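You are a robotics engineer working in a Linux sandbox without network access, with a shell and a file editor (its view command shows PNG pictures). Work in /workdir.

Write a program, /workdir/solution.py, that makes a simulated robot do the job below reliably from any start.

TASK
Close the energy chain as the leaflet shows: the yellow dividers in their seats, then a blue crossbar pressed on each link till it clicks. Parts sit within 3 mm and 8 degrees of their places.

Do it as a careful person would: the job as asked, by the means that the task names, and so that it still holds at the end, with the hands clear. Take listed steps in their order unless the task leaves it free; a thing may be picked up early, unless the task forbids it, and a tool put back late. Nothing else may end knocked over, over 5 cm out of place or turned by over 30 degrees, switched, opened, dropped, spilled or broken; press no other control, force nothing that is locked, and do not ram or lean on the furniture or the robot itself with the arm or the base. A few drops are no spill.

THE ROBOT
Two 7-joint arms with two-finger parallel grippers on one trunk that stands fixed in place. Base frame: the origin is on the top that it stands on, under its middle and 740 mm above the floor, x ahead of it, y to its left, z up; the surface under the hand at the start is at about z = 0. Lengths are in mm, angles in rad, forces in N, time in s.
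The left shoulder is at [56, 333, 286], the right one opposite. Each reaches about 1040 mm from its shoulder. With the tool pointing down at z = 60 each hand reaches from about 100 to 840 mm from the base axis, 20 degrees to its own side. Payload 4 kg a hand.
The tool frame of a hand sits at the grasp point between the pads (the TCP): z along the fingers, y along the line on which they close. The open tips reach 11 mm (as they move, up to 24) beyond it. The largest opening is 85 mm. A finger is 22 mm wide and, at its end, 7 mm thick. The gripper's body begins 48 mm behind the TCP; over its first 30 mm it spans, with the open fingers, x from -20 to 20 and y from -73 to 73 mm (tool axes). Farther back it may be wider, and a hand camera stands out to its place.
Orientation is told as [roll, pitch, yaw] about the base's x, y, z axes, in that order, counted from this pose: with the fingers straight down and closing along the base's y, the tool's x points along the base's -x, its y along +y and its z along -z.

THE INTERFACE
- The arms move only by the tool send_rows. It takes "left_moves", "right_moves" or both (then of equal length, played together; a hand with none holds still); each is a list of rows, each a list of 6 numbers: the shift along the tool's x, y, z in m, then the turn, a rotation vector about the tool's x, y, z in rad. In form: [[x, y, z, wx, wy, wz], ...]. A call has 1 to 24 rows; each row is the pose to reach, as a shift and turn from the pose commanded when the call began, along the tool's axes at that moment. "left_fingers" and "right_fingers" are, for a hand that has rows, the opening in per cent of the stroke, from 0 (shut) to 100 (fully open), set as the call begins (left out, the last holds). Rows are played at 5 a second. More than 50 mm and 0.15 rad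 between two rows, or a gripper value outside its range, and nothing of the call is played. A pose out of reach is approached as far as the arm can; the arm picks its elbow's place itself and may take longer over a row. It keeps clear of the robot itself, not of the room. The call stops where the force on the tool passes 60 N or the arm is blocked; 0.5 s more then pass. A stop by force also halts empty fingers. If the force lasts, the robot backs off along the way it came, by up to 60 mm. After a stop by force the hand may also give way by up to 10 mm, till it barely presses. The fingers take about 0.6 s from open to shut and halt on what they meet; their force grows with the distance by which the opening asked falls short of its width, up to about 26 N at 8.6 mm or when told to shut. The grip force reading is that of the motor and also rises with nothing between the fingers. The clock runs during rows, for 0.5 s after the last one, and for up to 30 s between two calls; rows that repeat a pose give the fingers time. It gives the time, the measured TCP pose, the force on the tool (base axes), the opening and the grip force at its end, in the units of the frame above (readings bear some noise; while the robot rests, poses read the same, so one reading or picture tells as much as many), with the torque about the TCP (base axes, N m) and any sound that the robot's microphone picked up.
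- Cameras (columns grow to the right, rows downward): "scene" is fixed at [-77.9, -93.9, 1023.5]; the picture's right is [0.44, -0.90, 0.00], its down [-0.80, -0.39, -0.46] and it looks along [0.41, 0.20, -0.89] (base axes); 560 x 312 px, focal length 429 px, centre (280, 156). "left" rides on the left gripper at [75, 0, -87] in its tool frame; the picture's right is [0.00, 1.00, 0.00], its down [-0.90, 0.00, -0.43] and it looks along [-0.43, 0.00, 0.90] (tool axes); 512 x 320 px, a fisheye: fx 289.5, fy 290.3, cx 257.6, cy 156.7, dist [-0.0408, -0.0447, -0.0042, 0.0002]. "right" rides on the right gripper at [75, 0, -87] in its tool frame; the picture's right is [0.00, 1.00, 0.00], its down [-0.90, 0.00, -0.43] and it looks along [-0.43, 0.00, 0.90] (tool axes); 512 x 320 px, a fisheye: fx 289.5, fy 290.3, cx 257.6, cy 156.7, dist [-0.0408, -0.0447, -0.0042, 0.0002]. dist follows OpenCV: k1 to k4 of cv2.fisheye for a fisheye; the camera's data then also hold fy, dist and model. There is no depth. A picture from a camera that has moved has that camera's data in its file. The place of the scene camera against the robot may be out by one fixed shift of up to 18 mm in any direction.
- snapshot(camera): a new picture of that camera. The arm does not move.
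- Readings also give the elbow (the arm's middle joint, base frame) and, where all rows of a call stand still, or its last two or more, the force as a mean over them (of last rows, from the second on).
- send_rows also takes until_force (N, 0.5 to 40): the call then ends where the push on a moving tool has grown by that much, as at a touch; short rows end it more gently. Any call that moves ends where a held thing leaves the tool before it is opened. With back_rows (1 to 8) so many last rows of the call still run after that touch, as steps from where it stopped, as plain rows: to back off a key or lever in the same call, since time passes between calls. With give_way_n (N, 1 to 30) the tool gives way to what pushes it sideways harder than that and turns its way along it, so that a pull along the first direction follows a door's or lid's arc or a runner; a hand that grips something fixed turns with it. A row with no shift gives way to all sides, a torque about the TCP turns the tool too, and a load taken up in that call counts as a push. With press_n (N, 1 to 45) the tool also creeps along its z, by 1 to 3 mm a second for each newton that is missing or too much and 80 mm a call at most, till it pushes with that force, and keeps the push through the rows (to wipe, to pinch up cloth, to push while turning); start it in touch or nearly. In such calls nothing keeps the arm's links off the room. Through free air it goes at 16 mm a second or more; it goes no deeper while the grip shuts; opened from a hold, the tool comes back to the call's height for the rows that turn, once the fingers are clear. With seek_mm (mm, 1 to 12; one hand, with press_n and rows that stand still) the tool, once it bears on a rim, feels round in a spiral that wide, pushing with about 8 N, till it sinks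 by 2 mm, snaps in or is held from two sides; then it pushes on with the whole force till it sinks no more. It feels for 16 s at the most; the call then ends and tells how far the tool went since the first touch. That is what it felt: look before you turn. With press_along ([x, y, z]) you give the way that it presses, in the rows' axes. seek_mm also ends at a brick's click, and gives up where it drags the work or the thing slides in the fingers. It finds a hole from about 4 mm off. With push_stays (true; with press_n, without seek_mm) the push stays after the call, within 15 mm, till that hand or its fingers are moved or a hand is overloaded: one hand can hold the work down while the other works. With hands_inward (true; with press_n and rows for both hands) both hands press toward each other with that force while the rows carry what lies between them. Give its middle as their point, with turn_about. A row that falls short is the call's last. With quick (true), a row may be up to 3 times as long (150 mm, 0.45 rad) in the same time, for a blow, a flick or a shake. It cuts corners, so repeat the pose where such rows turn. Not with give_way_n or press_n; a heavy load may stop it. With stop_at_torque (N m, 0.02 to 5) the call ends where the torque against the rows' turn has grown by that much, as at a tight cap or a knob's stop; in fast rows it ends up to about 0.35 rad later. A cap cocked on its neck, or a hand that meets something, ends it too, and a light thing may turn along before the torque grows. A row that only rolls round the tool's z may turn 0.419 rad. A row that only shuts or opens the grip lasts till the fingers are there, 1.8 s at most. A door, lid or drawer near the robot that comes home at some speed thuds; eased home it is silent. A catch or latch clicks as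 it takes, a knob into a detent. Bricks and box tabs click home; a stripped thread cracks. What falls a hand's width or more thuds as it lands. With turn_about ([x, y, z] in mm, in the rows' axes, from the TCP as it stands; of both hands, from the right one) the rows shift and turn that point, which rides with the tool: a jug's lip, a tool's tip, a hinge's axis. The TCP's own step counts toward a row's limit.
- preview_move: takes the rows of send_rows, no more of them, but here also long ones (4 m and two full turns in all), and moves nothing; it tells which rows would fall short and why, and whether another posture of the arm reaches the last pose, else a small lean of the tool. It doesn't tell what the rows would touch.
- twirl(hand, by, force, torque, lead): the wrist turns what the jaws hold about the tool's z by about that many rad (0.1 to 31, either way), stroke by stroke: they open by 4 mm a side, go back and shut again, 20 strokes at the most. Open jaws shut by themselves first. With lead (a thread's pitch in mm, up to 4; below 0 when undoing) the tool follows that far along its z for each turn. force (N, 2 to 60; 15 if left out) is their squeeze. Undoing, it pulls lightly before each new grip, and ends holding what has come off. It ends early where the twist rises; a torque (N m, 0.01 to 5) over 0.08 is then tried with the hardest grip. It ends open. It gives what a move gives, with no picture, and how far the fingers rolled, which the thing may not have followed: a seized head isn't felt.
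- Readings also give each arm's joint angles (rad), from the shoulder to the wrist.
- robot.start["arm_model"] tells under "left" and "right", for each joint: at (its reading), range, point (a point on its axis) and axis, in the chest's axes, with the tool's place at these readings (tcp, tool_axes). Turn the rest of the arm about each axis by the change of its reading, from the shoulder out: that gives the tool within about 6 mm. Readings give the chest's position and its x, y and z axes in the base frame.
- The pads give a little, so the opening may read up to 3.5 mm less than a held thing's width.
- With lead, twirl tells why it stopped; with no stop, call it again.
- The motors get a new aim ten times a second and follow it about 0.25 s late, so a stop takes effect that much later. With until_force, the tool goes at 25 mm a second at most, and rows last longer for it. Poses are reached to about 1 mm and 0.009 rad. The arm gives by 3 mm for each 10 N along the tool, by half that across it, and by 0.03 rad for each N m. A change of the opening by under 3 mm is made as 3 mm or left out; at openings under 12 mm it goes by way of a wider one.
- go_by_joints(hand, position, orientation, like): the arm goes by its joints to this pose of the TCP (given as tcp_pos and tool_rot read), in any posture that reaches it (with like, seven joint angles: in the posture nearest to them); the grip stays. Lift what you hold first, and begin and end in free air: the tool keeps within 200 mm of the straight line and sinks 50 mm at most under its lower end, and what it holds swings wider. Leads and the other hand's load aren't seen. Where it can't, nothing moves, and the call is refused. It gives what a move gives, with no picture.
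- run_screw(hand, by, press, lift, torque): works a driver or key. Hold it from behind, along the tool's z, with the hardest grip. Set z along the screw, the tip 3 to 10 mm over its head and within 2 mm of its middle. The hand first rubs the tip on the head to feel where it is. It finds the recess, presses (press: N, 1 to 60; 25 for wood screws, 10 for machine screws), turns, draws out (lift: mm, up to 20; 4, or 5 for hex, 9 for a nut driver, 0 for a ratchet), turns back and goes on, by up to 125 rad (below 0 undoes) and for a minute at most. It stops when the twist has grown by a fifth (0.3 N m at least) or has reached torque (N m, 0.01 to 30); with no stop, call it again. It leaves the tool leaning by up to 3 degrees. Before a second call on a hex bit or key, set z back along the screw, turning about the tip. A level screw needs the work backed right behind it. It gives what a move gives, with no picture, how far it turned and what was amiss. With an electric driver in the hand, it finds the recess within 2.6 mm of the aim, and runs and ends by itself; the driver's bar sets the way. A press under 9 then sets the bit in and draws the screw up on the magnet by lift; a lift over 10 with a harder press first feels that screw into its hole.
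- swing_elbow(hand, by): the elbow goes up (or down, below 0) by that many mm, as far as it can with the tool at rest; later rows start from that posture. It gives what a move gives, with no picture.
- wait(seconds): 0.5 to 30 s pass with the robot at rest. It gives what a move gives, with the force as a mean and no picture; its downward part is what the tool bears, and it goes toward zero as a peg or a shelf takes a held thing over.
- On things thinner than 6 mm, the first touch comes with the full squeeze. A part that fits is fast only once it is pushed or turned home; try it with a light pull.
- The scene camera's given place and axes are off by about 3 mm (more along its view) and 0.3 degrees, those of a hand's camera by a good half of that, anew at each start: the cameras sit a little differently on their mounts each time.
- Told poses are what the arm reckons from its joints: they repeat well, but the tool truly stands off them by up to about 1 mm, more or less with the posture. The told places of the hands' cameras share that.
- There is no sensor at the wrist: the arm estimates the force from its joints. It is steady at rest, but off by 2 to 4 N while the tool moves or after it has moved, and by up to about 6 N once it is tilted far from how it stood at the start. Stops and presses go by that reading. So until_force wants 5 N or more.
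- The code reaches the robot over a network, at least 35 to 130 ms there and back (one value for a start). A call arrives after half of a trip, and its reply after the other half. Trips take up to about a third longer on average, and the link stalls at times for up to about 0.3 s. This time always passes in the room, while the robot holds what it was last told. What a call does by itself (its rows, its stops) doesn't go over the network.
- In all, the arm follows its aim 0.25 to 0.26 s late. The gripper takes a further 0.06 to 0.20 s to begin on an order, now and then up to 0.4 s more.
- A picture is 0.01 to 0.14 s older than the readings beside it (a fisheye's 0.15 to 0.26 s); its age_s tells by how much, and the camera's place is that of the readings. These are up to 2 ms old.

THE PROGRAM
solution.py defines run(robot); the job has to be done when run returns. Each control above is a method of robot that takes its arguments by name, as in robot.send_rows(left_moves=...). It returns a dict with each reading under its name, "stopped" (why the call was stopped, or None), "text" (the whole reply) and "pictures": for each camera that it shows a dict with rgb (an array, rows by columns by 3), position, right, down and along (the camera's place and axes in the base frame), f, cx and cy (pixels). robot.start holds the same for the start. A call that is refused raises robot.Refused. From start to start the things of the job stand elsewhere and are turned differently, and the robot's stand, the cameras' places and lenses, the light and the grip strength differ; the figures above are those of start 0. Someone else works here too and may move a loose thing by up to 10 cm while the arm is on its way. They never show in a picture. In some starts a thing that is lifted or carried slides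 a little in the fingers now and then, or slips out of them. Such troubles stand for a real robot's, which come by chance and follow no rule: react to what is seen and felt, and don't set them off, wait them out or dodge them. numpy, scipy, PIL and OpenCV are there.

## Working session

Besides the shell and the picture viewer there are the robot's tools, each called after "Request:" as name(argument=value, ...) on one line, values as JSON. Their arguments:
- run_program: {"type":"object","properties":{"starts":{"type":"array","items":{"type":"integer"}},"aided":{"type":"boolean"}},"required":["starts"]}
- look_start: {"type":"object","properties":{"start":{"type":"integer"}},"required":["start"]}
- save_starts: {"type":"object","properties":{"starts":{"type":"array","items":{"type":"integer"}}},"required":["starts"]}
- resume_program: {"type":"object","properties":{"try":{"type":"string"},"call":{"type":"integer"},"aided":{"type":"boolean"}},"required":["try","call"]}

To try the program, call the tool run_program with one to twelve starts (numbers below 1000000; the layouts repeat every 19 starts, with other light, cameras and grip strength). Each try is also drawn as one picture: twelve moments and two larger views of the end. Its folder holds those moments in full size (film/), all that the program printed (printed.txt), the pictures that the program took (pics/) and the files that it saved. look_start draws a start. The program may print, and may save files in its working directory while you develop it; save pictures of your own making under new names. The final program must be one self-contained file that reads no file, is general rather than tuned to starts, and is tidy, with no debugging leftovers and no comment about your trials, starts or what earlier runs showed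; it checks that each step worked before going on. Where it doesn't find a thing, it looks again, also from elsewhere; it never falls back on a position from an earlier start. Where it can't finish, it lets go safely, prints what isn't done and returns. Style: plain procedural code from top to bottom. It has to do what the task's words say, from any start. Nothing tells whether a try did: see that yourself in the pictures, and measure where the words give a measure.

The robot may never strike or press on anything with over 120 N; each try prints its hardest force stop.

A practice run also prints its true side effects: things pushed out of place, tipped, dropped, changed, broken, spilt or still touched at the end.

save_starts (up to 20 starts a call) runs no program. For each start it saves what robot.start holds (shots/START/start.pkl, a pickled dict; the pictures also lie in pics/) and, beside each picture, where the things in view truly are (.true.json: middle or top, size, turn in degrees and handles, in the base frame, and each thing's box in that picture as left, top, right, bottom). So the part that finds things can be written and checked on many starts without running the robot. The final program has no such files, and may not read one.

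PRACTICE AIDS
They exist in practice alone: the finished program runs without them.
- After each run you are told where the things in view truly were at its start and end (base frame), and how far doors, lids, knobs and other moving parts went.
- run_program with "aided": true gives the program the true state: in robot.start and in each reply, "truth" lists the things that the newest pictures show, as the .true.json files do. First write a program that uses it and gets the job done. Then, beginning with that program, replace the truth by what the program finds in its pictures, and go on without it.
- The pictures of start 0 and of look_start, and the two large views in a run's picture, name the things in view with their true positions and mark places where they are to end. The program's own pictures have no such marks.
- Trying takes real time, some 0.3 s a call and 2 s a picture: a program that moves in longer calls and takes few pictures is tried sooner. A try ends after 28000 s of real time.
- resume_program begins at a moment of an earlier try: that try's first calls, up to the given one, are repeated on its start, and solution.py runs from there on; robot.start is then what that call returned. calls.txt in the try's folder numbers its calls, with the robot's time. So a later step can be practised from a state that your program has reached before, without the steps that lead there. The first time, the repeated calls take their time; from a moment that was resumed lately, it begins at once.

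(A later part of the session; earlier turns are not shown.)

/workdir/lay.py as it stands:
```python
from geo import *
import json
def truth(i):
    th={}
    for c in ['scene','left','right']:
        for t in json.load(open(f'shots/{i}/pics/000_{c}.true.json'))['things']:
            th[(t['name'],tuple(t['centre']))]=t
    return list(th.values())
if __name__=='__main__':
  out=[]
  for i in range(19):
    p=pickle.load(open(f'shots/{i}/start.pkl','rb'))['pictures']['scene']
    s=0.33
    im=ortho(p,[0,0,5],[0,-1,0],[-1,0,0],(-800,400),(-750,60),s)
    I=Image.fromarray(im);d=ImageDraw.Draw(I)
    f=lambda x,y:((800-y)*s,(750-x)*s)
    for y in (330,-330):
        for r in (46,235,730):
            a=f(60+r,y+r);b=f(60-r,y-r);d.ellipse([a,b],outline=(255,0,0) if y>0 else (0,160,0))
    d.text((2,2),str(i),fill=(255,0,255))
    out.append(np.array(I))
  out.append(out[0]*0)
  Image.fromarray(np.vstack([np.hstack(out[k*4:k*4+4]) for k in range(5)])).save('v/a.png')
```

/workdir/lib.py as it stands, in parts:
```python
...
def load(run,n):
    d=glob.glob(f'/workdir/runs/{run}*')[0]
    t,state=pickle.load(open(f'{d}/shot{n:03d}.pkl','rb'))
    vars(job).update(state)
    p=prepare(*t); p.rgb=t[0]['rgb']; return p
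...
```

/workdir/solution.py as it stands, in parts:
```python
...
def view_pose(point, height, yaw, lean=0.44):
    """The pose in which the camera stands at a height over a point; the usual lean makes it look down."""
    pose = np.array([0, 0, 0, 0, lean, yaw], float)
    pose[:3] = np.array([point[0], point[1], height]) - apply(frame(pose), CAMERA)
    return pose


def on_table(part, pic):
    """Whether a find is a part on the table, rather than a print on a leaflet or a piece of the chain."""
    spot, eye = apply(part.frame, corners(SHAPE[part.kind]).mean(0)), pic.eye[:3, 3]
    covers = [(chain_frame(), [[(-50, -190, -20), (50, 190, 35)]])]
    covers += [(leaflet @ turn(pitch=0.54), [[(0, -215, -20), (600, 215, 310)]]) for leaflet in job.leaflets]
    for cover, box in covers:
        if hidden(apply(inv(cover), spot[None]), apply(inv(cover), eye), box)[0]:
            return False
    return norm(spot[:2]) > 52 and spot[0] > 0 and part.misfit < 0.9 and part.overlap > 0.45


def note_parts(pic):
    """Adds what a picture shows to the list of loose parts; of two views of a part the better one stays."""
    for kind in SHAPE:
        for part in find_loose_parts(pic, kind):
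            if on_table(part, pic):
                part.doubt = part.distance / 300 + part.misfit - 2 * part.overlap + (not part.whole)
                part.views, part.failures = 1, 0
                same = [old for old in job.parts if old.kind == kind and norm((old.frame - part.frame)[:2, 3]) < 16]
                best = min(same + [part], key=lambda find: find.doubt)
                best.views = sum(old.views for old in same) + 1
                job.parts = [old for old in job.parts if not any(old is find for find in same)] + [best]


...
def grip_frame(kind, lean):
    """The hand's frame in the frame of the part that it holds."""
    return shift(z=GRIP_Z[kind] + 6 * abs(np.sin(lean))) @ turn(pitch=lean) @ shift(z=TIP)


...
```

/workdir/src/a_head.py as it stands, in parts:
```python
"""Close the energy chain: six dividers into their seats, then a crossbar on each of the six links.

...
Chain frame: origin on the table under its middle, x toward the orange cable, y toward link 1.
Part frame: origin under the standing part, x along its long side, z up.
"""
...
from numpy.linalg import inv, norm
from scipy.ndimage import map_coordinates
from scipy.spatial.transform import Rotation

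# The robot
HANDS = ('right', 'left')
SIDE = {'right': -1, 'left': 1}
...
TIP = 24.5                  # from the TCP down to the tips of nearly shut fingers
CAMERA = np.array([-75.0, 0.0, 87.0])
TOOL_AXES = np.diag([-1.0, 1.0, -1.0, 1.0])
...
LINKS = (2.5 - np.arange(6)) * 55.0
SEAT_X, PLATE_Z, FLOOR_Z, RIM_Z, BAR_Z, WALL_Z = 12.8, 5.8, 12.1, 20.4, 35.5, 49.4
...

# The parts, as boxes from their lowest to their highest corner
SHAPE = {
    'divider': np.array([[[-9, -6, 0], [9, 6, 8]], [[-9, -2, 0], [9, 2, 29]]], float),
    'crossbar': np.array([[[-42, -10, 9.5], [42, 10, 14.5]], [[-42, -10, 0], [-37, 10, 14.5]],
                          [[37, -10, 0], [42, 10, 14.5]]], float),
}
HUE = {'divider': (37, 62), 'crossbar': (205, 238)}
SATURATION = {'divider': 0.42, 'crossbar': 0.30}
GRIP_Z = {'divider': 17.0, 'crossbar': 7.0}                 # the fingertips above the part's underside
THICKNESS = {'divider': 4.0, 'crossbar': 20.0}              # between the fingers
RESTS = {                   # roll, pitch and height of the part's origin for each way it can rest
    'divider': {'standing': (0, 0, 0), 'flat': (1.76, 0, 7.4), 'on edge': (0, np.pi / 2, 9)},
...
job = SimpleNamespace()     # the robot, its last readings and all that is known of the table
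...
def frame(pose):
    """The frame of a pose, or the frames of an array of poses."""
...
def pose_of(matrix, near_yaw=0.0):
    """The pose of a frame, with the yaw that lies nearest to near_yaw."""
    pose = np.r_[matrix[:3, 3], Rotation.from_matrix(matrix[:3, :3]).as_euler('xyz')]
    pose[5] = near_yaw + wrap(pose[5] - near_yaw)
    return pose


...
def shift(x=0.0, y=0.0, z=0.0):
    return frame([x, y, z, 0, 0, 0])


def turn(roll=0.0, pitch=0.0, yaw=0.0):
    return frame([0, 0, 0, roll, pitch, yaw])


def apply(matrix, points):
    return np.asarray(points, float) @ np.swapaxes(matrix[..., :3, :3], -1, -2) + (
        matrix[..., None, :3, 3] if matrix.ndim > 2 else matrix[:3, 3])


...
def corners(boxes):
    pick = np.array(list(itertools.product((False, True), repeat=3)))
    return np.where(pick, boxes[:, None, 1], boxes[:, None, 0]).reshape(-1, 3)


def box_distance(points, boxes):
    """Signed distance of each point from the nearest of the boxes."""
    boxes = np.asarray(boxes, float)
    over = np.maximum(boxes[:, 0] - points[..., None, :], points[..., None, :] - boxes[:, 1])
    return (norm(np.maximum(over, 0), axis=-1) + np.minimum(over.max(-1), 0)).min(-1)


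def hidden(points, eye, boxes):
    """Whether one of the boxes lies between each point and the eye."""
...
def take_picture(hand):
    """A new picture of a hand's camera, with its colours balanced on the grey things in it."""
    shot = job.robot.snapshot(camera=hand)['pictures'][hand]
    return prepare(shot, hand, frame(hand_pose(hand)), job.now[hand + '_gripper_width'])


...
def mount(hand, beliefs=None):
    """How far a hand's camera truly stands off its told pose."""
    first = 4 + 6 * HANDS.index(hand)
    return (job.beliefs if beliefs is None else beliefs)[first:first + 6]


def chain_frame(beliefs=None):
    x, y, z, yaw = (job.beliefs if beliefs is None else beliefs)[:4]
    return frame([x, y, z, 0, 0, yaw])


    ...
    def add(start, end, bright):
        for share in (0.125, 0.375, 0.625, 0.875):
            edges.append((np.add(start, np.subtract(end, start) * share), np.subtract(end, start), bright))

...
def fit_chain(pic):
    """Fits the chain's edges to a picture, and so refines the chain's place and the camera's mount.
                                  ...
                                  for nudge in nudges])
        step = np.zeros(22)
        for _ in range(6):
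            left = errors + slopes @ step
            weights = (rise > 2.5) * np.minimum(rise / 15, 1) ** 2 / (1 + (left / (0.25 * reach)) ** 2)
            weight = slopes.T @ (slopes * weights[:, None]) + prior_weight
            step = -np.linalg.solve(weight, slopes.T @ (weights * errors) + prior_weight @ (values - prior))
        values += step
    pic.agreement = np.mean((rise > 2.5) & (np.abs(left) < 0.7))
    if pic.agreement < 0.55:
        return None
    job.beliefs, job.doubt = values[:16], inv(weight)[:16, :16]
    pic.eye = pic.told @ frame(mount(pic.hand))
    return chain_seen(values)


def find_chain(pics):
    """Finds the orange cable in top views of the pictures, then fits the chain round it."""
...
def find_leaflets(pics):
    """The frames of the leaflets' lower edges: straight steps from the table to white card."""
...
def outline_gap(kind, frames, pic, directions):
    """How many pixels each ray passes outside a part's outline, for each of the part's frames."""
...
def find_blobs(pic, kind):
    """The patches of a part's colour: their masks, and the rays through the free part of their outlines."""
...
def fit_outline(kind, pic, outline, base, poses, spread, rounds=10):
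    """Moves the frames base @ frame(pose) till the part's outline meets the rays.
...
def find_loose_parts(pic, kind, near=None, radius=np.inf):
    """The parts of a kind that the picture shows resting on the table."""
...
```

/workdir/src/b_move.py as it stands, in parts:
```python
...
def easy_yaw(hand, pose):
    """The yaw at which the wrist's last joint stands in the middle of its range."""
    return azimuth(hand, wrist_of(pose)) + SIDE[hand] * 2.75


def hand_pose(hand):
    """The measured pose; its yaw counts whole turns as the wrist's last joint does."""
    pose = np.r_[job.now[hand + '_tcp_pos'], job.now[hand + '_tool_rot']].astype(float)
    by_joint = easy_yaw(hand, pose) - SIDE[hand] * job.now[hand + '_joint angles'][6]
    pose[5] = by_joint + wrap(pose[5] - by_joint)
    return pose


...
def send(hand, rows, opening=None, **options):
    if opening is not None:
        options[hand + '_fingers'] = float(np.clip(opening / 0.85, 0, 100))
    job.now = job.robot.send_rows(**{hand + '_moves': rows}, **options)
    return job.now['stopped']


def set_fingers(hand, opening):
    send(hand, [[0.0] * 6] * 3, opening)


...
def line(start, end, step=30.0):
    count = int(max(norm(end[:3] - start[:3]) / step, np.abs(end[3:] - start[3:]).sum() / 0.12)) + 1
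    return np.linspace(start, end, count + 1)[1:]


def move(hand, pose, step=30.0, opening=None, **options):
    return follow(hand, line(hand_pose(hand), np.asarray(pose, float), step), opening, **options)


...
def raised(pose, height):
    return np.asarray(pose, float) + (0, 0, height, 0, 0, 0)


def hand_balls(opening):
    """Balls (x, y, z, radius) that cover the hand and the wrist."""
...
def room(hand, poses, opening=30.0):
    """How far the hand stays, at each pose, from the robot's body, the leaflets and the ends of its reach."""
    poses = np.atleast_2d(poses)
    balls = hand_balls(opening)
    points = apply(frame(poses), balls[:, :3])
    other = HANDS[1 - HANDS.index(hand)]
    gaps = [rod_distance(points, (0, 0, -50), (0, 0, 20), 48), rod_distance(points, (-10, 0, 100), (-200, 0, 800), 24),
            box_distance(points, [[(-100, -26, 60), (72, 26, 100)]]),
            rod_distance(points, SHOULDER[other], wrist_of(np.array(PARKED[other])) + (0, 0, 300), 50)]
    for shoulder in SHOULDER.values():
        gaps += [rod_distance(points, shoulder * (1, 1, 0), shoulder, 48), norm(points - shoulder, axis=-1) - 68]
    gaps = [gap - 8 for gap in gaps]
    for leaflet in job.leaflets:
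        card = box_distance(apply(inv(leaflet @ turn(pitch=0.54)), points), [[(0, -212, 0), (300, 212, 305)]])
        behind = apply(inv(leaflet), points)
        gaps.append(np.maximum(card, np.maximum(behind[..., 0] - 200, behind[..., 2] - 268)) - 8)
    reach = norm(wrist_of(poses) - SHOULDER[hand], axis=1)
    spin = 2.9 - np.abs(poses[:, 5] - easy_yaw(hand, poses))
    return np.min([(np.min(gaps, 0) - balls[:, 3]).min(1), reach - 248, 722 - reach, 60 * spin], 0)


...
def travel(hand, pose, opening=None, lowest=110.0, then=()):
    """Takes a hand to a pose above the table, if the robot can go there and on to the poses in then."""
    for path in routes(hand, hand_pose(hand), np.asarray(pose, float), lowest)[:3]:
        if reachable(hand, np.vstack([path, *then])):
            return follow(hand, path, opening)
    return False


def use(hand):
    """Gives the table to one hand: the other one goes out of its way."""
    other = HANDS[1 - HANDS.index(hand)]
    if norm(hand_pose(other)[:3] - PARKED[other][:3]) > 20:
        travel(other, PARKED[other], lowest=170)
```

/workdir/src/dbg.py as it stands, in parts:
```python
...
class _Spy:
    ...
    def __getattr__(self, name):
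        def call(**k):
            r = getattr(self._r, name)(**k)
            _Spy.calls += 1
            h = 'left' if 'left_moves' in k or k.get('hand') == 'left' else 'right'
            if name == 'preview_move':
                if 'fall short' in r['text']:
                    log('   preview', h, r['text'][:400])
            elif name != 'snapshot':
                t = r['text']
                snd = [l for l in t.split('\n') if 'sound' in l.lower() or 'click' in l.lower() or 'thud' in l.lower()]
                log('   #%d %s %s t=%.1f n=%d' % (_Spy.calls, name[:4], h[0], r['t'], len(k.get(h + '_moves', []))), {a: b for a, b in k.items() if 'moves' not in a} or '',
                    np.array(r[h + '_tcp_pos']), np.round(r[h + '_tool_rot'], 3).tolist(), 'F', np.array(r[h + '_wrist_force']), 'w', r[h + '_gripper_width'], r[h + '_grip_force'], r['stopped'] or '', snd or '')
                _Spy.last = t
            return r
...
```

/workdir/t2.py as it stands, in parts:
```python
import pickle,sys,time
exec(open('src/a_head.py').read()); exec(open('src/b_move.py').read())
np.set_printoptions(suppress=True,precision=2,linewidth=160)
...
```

View /workdir/v/a.png

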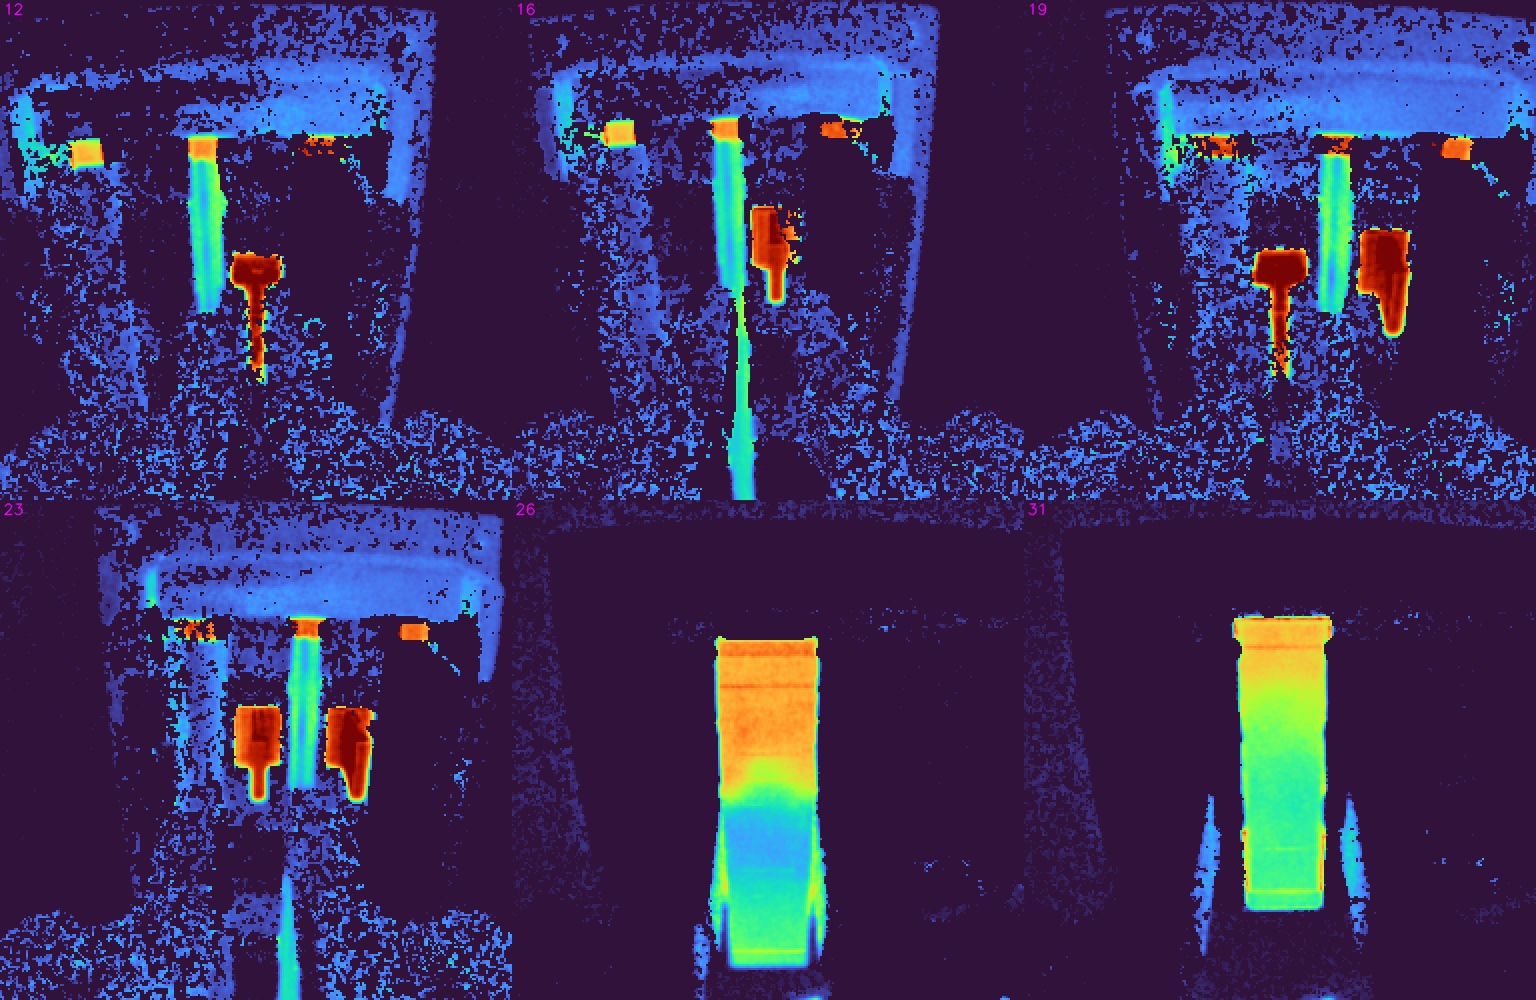

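```bash
cd /workdir && python3 - <<'EOF'
s=open('src/a_head.py').read()
s=s.replace("HUE = {'divider': (37, 62), 'crossbar': (205, 238)}\nSATURATION = {'divider': 0.42, 'crossbar': 0.30}","HUE = {'divider': (35, 62), 'crossbar': (205, 238)}\nSATURATION = {'divider': 0.5, 'crossbar': 0.2}")
open('src/a_head.py','w').write(s)
s=open('src/b_move.py').read()
s=s.replace("""    balls = hand_balls(opening)
    points = apply(frame(poses), balls[:, :3])
    other =""","""    balls = np.r_[hand_balls(opening), job.load]
    points = apply(frame(poses), balls[:, :3])
    other =""")
open('src/b_move.py','w').write(s)
EOF
cat > src/c_job.py <<'EOF'


# ---------------------------------------------------------------- knowing the table

def view_pose(point, height, yaw, lean=0.44):
    """The pose in which the camera stands at a height over a point; the usual lean makes it look down."""
    pose = np.array([0, 0, 0, 0, lean, yaw], float)
    pose[:3] = np.array([point[0], point[1], height]) - apply(frame(pose), CAMERA)
    return pose


def middle_of(part):
    return apply(part.frame, corners(SHAPE[part.kind]).mean(0))


def on_table(part, pic):
    """Whether a find is a part on the table, rather than a print on a leaflet or a piece of the chain."""
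    spot, eye = middle_of(part), pic.eye[:3, 3]
    covers = [(chain_frame(), [[(-50, -190, -20), (50, 190, 35)]])]
    covers += [(leaflet @ turn(pitch=0.54), [[(0, -215, -20), (600, 215, 310)]]) for leaflet in job.leaflets]
    if any(hidden(apply(inv(cover), spot[None]), apply(inv(cover), eye), box)[0] for cover, box in covers):
        return False
    nearby = spot[0] > -30 and norm(spot[:2]) > 52 and abs(apply(inv(chain_frame()), spot)[1]) < 470
    return nearby and part.misfit < 0.9 and part.overlap > 0.45


def note_parts(pic):
    """Adds what a picture shows to the list of loose parts; of two views of a part the better one stays."""
    finds = [part for kind in SHAPE for part in find_loose_parts(pic, kind) if on_table(part, pic)]
    for part in finds:
        part.doubt = part.distance / 300 + part.misfit - 2 * part.overlap + (not part.whole)
        same = [old for old in job.parts if old.kind == part.kind and norm(middle_of(old) - middle_of(part)) < 19]
        forget(*same)
        job.parts.append(min(same + [part], key=lambda find: find.doubt))
    return finds


def forget(*parts):
    job.parts = [old for old in job.parts if not any(old is part for part in parts)]


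def survey():
    """Pictures of the whole table from above."""
    pics = []
    for hand, stations in (('left', (380, 550, 720)), ('right', (-230, -70, 90, 250))):
        use(hand)
        for y in stations:
            if travel(hand, view_pose((320, y), 400, SIDE[hand] * np.pi / 2), 85, lowest=280):
                pics.append(take_picture(hand))
    return pics


def look_at_chain(hand):
    """Looks at the chain from three sides, which also tells how the hand's camera is mounted."""
    use(hand)
    for turned, height in ((1.5, 180), (0, 220), (-1.5, 180)):
        for y in (0, 70, -70, 140, -140):
            point = apply(chain_frame(), (0, y, 0))
            pose = view_pose(point, height, easy_yaw(hand, np.r_[point, 0, 0, 0]) + turned, 0.3)
            if room(hand, pose, 85)[0] > 10 and travel(hand, pose, 85, lowest=90):
                fit_chain(take_picture(hand))
                break
    job.calibrated.add(hand)


# ---------------------------------------------------------------- choosing grips

def grip_frame(kind, lean):
    """The hand's frame in the frame of the part that it holds."""
    return shift(z=GRIP_Z[kind] + 6 * abs(np.sin(lean))) @ turn(pitch=lean) @ shift(z=TIP)


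def pose_for(hand, hand_frame):
    return pose_of(hand_frame, easy_yaw(hand, pose_of(hand_frame)))


def clutter(poses, opening, but=None):
    """How far the hand stays, at each pose, from the chain and from the loose parts."""
    balls = hand_balls(opening)
    points = apply(frame(poses), balls[:, :3])
    gaps = [box_distance(apply(inv(chain_frame()), points), CHAIN_BOXES)]
    gaps += [box_distance(apply(inv(part.frame), points), SHAPE[part.kind]) for part in job.parts if part is not but]
    return (np.min(gaps, 0) - balls[:, 3]).min(1)


def stances(hand, kind, place, grips, opening, but=None):
    """The poses and their costs for holding a part at a place, for each grip and both ways round."""
    poses = np.array([pose_for(hand, place @ turn(yaw=flip) @ grip) for grip in grips for flip in (0, np.pi)])
    space = np.minimum(room(hand, poses, opening), room(hand, raised(poses, HOVER), opening))
    crowd = clutter(poses, opening, but)
    costs = (np.maximum(15 - space, 0) + 3 * np.maximum(4 - crowd, 0) + 20 * np.abs(poses[:, 4])
             + 3 * (poses[:, 4] < -0.05) + 2 * np.abs(poses[:, 5] - easy_yaw(hand, poses)))
    costs[(space < 0) | (crowd < -3)] = np.inf
    for other, pose in job.out_of_reach:
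        costs[(other == hand) & (np.abs(poses - pose) < (8, 8, 8, 0.1, 0.1, 0.2)).all(1)] = np.inf
    return poses.reshape(-1, 2, 6), costs.reshape(-1, 2)


def grip_costs(kind, place, opening, but=None):
    """The cost of holding a part at a place, by hand and lean."""
    grips = [grip_frame(kind, lean) for lean in LEANS]
    return np.array([stances(hand, kind, place, grips, opening, but)[1].min(1) for hand in HANDS])


def choose_part(kind, seats):
    """The part for the first of these seats, chosen so that the rest can reach their seats too."""
    parts = [part for part in job.parts if part.kind == kind]
    taking = np.array([grip_costs(kind, part.frame, OPEN[kind], part) for part in parts])
    giving = np.array([grip_costs(kind, chain_frame() @ seat, LET_GO[kind]) for seat in seats])
    direct = (giving[:, None] + taking).min((2, 3))
    costs = np.minimum(direct, np.minimum(taking.min((1, 2)), 300) + 150)
    costs += [200 * strangeness(part) for part in parts]
    costs[0] += [norm(middle_of(part) - hand_pose(job.hand)[:3]) / 200 - 1000 for part in parts]
    return parts[linear_sum_assignment(costs)[1][0]]


def strangeness(part):
    """Grows the more a find looks like something else, or lies among the things of other jobs."""
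    outside = max(abs(apply(inv(chain_frame()), middle_of(part))[1]) - 330, 0) / 50
    return outside + max(part.doubt - 0.5, 0)


def free_spot(part, target):
    """A place beside the chain to which one grip can bring a part, and from which another can take it on."""
    kind = part.kind
    taking, giving = grip_costs(kind, part.frame, OPEN[kind], part), grip_costs(kind, target, LET_GO[kind])
    spots = []
    for x, y, yaw in itertools.product((125, -125), (-140, -70, 0, 70, 140), (0, np.pi / 2)):
        spot = chain_frame() @ frame([x, y, 0, 0, 0, yaw])
        outline = apply(spot, corners(SHAPE[kind]) + (0, 0, 5))
        gaps = [box_distance(apply(inv(other.frame), np.r_[outline, [spot[:3, 3]]]), SHAPE[other.kind]).min()
                for other in job.parts if other is not part]
        if min(gaps, default=99) > 25:
            there = grip_costs(kind, spot, OPEN[kind], part)
            spots.append((min((taking + there).min(), 500) + min((there + giving).min(), 400), spot))
    return min(spots, key=lambda entry: entry[0])[1] if spots else None


# ---------------------------------------------------------------- handling the parts

def holding(hand, kind):
    return abs(job.now[hand + '_gripper_width'] - THICKNESS[kind]) < 2.5


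def go_over(hand, pose, opening=None, lowest=110.0):
    """Brings the hand above a pose to which it can then go down."""
    over = raised(pose, HOVER)
    if norm(over[:2] - hand_pose(hand)[:2]) < 15 and np.abs(over - hand_pose(hand))[3:].sum() < 0.5:
        return move(hand, over, opening=opening)
    if travel(hand, over, opening, lowest, then=[line(over, pose)]):
        return True
    if not job.now['stopped']:
        job.out_of_reach.append((hand, pose))
    return False


def take(part, hand, grip):
    """Looks at a part from close by, grips it and lifts it. Gives its frame in the hand, or None."""
    kind = part.kind
    for _ in range(3):
        poses, costs = stances(hand, kind, part.frame, [grip], OPEN[kind], part)
        costs += 2 * np.abs(poses[..., 5] - hand_pose(hand)[5])
        if np.isinf(costs.min()) or not go_over(hand, poses[0, costs.argmin()], OPEN[kind]):
            return None
        forget(part)
        pic = take_picture(hand)
        finds = [find for find in note_parts(pic) if find.kind == kind and norm(middle_of(find) - middle_of(part)) < 19]
        log('close look', kind, [(f.rest, pose_of(f.frame), round(f.misfit, 2), round(f.overlap, 2), f.whole) for f in finds])
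        forget(*[old for old in job.parts if old.kind == kind and norm(middle_of(old) - middle_of(part)) < 19])
        if not finds or finds[0].overlap < 0.72:
            return None
        part = finds[0]
        job.parts.append(part)
        now = hand_pose(hand)
        pose = min((pose_of(part.frame @ turn(yaw=flip) @ grip, now[5]) for flip in (0, np.pi)),
                   key=lambda pose: abs(pose[5] - now[5]))
        if part.rest != 'standing':
            return None
        if norm(pose[:2] - now[:2]) < 5 and abs(pose[5] - now[5]) < 0.25:
            break
    else:
        return None
    move(hand, raised(pose, 22))
    move(hand, pose, 8, until_force=8)
    if norm(hand_pose(hand)[:3] - pose[:3]) > 2.5:
        move(hand, raised(pose, HOVER))
        job.out_of_reach.append((hand, pose))
        return None
    set_fingers(hand, 0)
    if not holding(hand, kind):
        set_fingers(hand, OPEN[kind])
        move(hand, raised(pose, HOVER))
        return None
    held = pose_of(inv(frame(hand_pose(hand))) @ part.frame)
    if abs(held[5]) > np.pi / 2:
        held = pose_of(frame(held) @ turn(yaw=np.pi))
    forget(part)
    move(hand, raised(pose, HOVER))
    return frame(held * (1, 0, 1, 0, 1, 0))


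def see_in_hand(pic, kind, held):
    """The part's frame in the hand as the picture shows it, and the misfit; None if it isn't there."""
    expected = pic.hand_frame @ held
    blobs = find_blobs(pic, kind)
    if not blobs:
        return None, 9
    outline = np.vstack([blob.outline for blob in blobs])
    outline = outline[np.abs(outline_gap(kind, expected[None], pic, outline)[0]) < 12]
    if len(outline) < 15:
        return None, 9
    found, misfit = fit_outline(kind, pic, outline, pic.hand_frame, pose_of(held), (1, 0.2, 1, 0, 0.03, 0))
    return inv(pic.hand_frame) @ found, misfit


def lower(hand, kind, held, target, gap):
    """Carries a held part over a place on the table or in the chain, looks, and lowers it till it stands."""
    poses, costs = stances(hand, kind, target, [inv(held)], LET_GO[kind])
    for flip in np.argsort(costs[0]):
        if np.isfinite(costs[0, flip]) and holding(hand, kind) and go_over(hand, poses[0, flip]):
            break
    else:
        return False
    target = target @ turn(yaw=flip * np.pi)
    for attempt in range(3):
        move(hand, raised(pose_for(hand, target @ inv(held)), gap), 15)
        if not holding(hand, kind):
            return False
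        in_chain = inv(chain_frame()) @ target
        pic = take_picture(hand)
        chain = fit_chain(pic)
        seen, misfit = see_in_hand(pic, kind, held)
        log('in hand', kind, pose_of(held), None if seen is None else pose_of(seen) - pose_of(held), misfit, 'chain', None if chain is None else pose_of(chain), getattr(pic, 'agreement', None))
        pose = pose_for(hand, (chain_frame() if chain is None else chain) @ in_chain @ inv(held))
        move(hand, raised(pose, gap - 4), 15)
        move(hand, raised(pose, -3), 3, until_force=8)
        short = hand_pose(hand)[2] - pose[2]
        log('short', short, hand_pose(hand)[:2] - pose[:2])
        if short < 2:
            return holding(hand, kind)
    return False


def let_go(hand, kind):
    set_fingers(hand, LET_GO[kind])
    move(hand, raised(hand_pose(hand), HOVER), 15)
    job.load = np.zeros((0, 4))


def bring(part, target):
    """Takes a part to a place. Tells whether it was set down there."""
    kind = part.kind
    costs = grip_costs(kind, part.frame, OPEN[kind], part) + grip_costs(kind, target, LET_GO[kind])
    costs[HANDS.index(job.hand)] -= 10
    choice, lean = np.unravel_index(costs.argmin(), costs.shape)
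    hand = HANDS[choice]
    log('bring', kind, pose_of(part.frame), hand, LEANS[lean], costs.min())
    if np.isinf(costs.min()):
        return False
    if hand not in job.calibrated:
        look_at_chain(hand)
    use(hand)
    job.hand = hand
    held = take(part, hand, grip_frame(kind, LEANS[lean]))
    if held is None:
        return False
    job.load = np.c_[apply(held, corners(SHAPE[kind])), np.full(8 * len(SHAPE[kind]), 2)]
    done = lower(hand, kind, held, target, GAP[kind])
    if not done and holding(hand, kind):
        log('putting back')
        lower(hand, kind, held, part.frame, GAP[kind])
    if not holding(hand, kind):
        log('LOST', kind, hand_pose(hand))
    let_go(hand, kind)
    if not done:
        note_parts(take_picture(hand))
    return done


def press_home(hand, seat):
    """Presses on a crossbar with the shut fingertips till it clicks."""
    pose = hand_pose(hand)
    top = apply(chain_frame() @ seat, (0, 0, 14.5))
    pose[:3] += top - apply(frame(pose), (-11 * np.sign(round(-pose[4], 1)), 0, -TIP))
    move(hand, raised(pose, 6), opening=0)
    for force in (30, 40):
        send(hand, [[0.0] * 6] * 6, press_n=force, press_along=(frame(pose) @ TOOL_AXES)[:3, :3].T.dot((0, 0, -1)).tolist())
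        if 'snap' in job.now['text']:
            break
    clicked = 'snap' in job.now['text']
    move(hand, raised(pose, HOVER))
    return clicked


def sits(pic, kind, seat):
    """Whether the picture shows a part in a seat."""
    chain = fit_chain(pic)
    place = (chain_frame() if chain is None else chain) @ seat
    seen, misfit = see_in_hand(pic, kind, inv(pic.hand_frame) @ place)
    log('sits', kind, None if seen is None else pose_of(inv(place) @ pic.hand_frame @ seen), misfit)
    return seen is not None


def fill(kind, seats):
    """Brings a part to the first of these seats."""
    target = chain_frame() @ seats[0]
    for _ in range(6):
        if not any(part.kind == kind for part in job.parts):
            log('NEW SURVEY')
            for pic in survey():
                note_parts(pic)
        if not any(part.kind == kind for part in job.parts):
            return False
        part = choose_part(kind, seats)
        if part.rest != 'standing':
            log('NOT STANDING', part.rest, pose_of(part.frame))
        costs = grip_costs(kind, part.frame, OPEN[kind], part) + grip_costs(kind, target, LET_GO[kind])
        if np.isinf(costs.min()):
            spot = free_spot(part, target)
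            log('RELAY', None if spot is None else pose_of(spot))
            if spot is not None and bring(part, spot):
                note_parts(take_picture(job.hand))
        elif bring(part, target):
            sits(take_picture(job.hand), kind, seats[0])
            if kind == 'crossbar':
                log('clicked', press_home(job.hand, seats[0]))
            return True
    return False
EOF
cat > src/d_run.py <<'EOF'


def run(robot):
    job.robot, job.now, job.hand = robot, robot.start, 'right'
    job.beliefs, job.load = np.r_[320.0, np.zeros(15)], np.zeros((0, 4))
    job.leaflets, job.parts, job.out_of_reach, job.calibrated = [], [], [], set()

    pics = survey()
    if not find_chain(pics):
        print('Not done: the chain was not found.')
        return
    job.leaflets = find_leaflets(pics)
    for pic in pics:
        pic.eye = pic.told @ frame(mount(pic.hand))
        note_parts(pic)
    log('chain', job.beliefs, [pose_of(l)[[0, 1, 5]] for l in job.leaflets])
    for p in job.parts:
        log(p.kind, p.rest, pose_of(p.frame)[[0, 1, 5]], p.misfit, p.overlap, p.doubt, strangeness(p))

    for kind, seats in SEATS.items():
        for number in range(6):
            if not fill(kind, [frame(seat) for seat in seats[number:]]):
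                print(f'Not done: {kind} {number + 1} and all that follows it.')
                return
    move(job.hand, raised(hand_pose(job.hand), 80))
    print('Done')
EOF
python3 - <<'EOF'
s=open('/workdir/src/a_head.py').read()
s=s.replace("from scipy.ndimage import map_coordinates\n","from scipy.ndimage import map_coordinates\nfrom scipy.optimize import linear_sum_assignment\n")
s=s.replace('''
# The parts, as boxes''','''CHAIN_BOXES = np.array([[(-61, -196, 0), (61, 196, PLATE_Z)], [(35.9, -182, 0), (45.9, 182, 50)],
                        [(-45.9, -182, 0), (-35.9, 182, 50)], [(-46, 170, 0), (46, 182, 50)],
                        [(-46, -182, 0), (46, -170, 50)]])
SEATS = {                   # in the leaflet's order
    'divider': [(x, y, FLOOR_Z, 0, 0, np.pi / 2) for y in LINKS[::2] for x in (SEAT_X, -SEAT_X)],
    'crossbar': [(0, y, BAR_Z, 0, 0, 0) for y in LINKS],
}

# The parts, as boxes''')
s=s.replace('''RESTS = {''','''OPEN = {'divider': 20.0, 'crossbar': 34.0}                  # the opening to take a part
LET_GO = {'divider': 13.0, 'crossbar': 29.0}
GAP = {'divider': 18.0, 'crossbar': 22.0}                   # over its seat, for the last look
HOVER = 45.0
LEANS = (0, 0.15, -0.15, 0.3, -0.3, 0.45, -0.45, 0.6, -0.6)
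RESTS = {''')
open('/workdir/src/a_head.py','w').write(s)
s=open('/workdir/src/b_move.py').read()
open('/workdir/src/b_move.py','w').write(s)
s=open('/workdir/src/dbg.py').read()
s=s.replace("""if 'sound' in l.lower() or 'click' in l.lower() or 'thud' in l.lower()]""","""if not l.startswith(('left', 'right', 'chest', 't:'))]""").replace("r['stopped'] or '', snd or ''","'STOP' if r['stopped'] else '', snd or ''")
s=s.replace("                _Spy.last = t","                if 'heard' in t and not hasattr(_Spy, 'last'):\n                    _Spy.last = t; log({k: v for k, v in r.items() if not k.startswith(('left', 'right', 'chest', 'text', 'pict'))})")
open('/workdir/src/dbg.py','w').write(s)
EOF
cat > mk.sh <<'EOF'
cd /workdir; cat src/a_head.py src/b_move.py src/c_job.py src/d_run.py src/dbg.py > solution.py; python3 -m pyflakes solution.py 2>/dev/null | head; python3 -c "import ast;ast.parse(open('solution.py').read())"
EOF
sh mk.sh
cat > t5.py <<'EOF'
from lib import *
from lay import truth
log=print
CH={}
for s in range(19):
    # chain from scene picture
    p=pickle.load(open(f'shots/{s}/start.pkl','rb'))
    T=truth(s); print(s,len([t for t in T if t['name']=='crossbar']),len([t for t in T if t['name']=='chain divider']),[t['centre'] for t in T if 'energy' in t['name']])
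EOF
python3 t5.py
```

```text
0 6 6 [[629.0, 105.0, 133.0]]
1 6 6 [[614.0, 181.0, 133.0]]
2 6 6 [[591.0, 219.0, 133.0]]
3 6 6 [[580.0, 114.0, 133.0]]
4 6 6 []
5 6 6 [[579.0, 105.0, 133.0]]
6 6 6 [[629.0, 105.0, 133.0]]
7 6 6 []
8 6 6 [[528.0, 155.0, 133.0]]
9 6 6 [[574.0, 69.0, 133.0]]
10 6 6 []
11 6 6 []
12 6 6 [[572.0, 52.0, 133.0]]
13 6 6 [[529.0, 105.0, 133.0]]
14 6 6 []
15 6 6 [[579.0, 105.0, 133.0]]
16 6 6 [[630.0, 155.0, 133.0]]
17 6 6 []
18 6 6 [[629.0, 155.0, 133.0]]
```

Request:
run_program(starts=[0,4])

```text
start 0: the program ran to its end; ended at 405 s after 330 calls; force stops 0; side effects: none; picture: runs/009_start0/film.png
truly, at the start (base frame, mm): chain divider middle [458.0, 351.0, 15.0], turned -22.0 degrees; chain divider middle [294.0, -155.0, 15.0], turned -103.0 degrees; chain divider middle [198.0, 303.0, 15.0], turned 158.0 degrees; chain divider middle [564.0, -154.0, 15.0], turned 70.0 degrees; chain divider middle [224.0, 376.0, 15.0], turned -116.0 degrees; chain divider middle [512.0, -143.0, 15.0], turned -134.0 degrees; crossbar middle [119.0, 212.0, 8.0], turned -68.0 degrees; crossbar middle [445.0, 204.0, 8.0], turned -78.0 degrees; crossbar middle [420.0, 32.0, 8.0], turned -159.0 degrees; crossbar middle [149.0, 58.0, 8.0], turned -90.0 degrees; crossbar middle [167.0, 117.0, 8.0], turned 60.0 degrees; crossbar middle [421.0, -104.0, 8.0], turned -17.0 degrees; cone dish middle [375.0, 526.0, 11.0], turned -90.0 degrees; energy chain leaflet middle [629.0, 105.0, 133.0], turned -90.0 degrees; cone dish middle [510.0, 526.0, 11.0], turned -90.0 degrees; tension spring middle [380.0, -255.0, 12.0], turned -90.0 degrees
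truly, at the end (base frame, mm): chain divider middle [323.0, 132.0, 28.0], turned -90.0 degrees; chain divider middle [297.0, 133.0, 28.0], turned -90.0 degrees; chain divider middle [323.0, 243.0, 28.0], turned -90.0 degrees; chain divider middle [297.0, 23.0, 28.0], turned 90.0 degrees; chain divider middle [297.0, 243.0, 28.0], turned -90.0 degrees; chain divider middle [323.0, 23.0, 28.0], turned -90.0 degrees; crossbar middle [310.0, -33.0, 43.0], turned -90.0 degrees; crossbar middle [310.0, 188.0, 43.0], turned -90.0 degrees; crossbar middle [310.0, 243.0, 43.0], turned -90.0 degrees; crossbar middle [310.0, 133.0, 43.0], turned -90.0 degrees; crossbar middle [310.0, 78.0, 43.0], turned 90.0 degrees; crossbar middle [310.0, 23.0, 43.0], turned 90.0 degrees; spacer bush middle [310.0, -255.0, 8.0], turned -90.0 degrees; spacer bush middle [255.0, -255.0, 8.0], turned -90.0 degrees; tension spring middle [380.0, -255.0, 12.0], turned -90.0 degrees; tension spring middle [435.0, -255.0, 12.0], turned -90.0 degrees
Done

start 4: the program ran to its end; ended at 12 s after 26 calls; force stops 0; side effects: none; picture: runs/009_start4/film.png
truly, at the start (base frame, mm): chain divider middle [143.0, 314.0, 15.0], turned -61.0 degrees; chain divider middle [410.0, 176.0, 15.0], turned 61.0 degrees; chain divider middle [410.0, 607.0, 15.0], turned -37.0 degrees; chain divider middle [415.0, 249.0, 15.0], turned -151.0 degrees; chain divider middle [180.0, 612.0, 15.0], turned -115.0 degrees; chain divider middle [346.0, 26.0, 15.0], turned 50.0 degrees; crossbar middle [113.0, 545.0, 8.0], turned 116.0 degrees; crossbar middle [468.0, 397.0, 8.0], turned 11.0 degrees; crossbar middle [190.0, 487.0, 8.0], turned -169.0 degrees; crossbar middle [465.0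, 303.0, 8.0], turned -82.0 degrees; crossbar middle [97.0, 226.0, 8.0], turned -94.0 degrees; crossbar middle [407.0, 62.0, 8.0], turned 165.0 degrees; tension spring middle [380.0, -5.0, 12.0], turned -90.0 degrees; tension spring middle [435.0, -5.0, 12.0], turned -90.0 degrees; tension spring middle [380.0, -60.0, 12.0], turned -90.0 degrees; spacer bush middle [310.0, -5.0, 8.0], turned -90.0 degrees
truly, at the end (base frame, mm): chain divider middle [143.0, 314.0, 15.0], turned -61.0 degrees; chain divider middle [410.0, 176.0, 15.0], turned 61.0 degrees; chain divider middle [410.0, 607.0, 15.0], turned -37.0 degrees; chain divider middle [415.0, 249.0, 15.0], turned -151.0 degrees; chain divider middle [180.0, 612.0, 15.0], turned -115.0 degrees; chain divider middle [346.0, 26.0, 15.0], turned 50.0 degrees; crossbar middle [113.0, 545.0, 8.0], turned 116.0 degrees; crossbar middle [468.0, 397.0, 8.0], turned 11.0 degrees; crossbar middle [190.0, 487.0, 8.0], turned -169.0 degrees; crossbar middle [465.0, 303.0, 8.0], turned -82.0 degrees; crossbar middle [97.0, 226.0, 8.0], turned -94.0 degrees; crossbar middle [407.0, 62.0, 8.0], turned 165.0 degrees; spacer bush middle [310.0, -5.0, 8.0], turned -90.0 degrees; tension spring middle [380.0, -5.0, 12.0], turned -90.0 degrees; spacer bush middle [255.0, -5.0, 8.0], turned -90.0 degrees; tension spring middle [435.0, -5.0, 12.0], turned -90.0 degrees
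Not done: the chain was not found.
```

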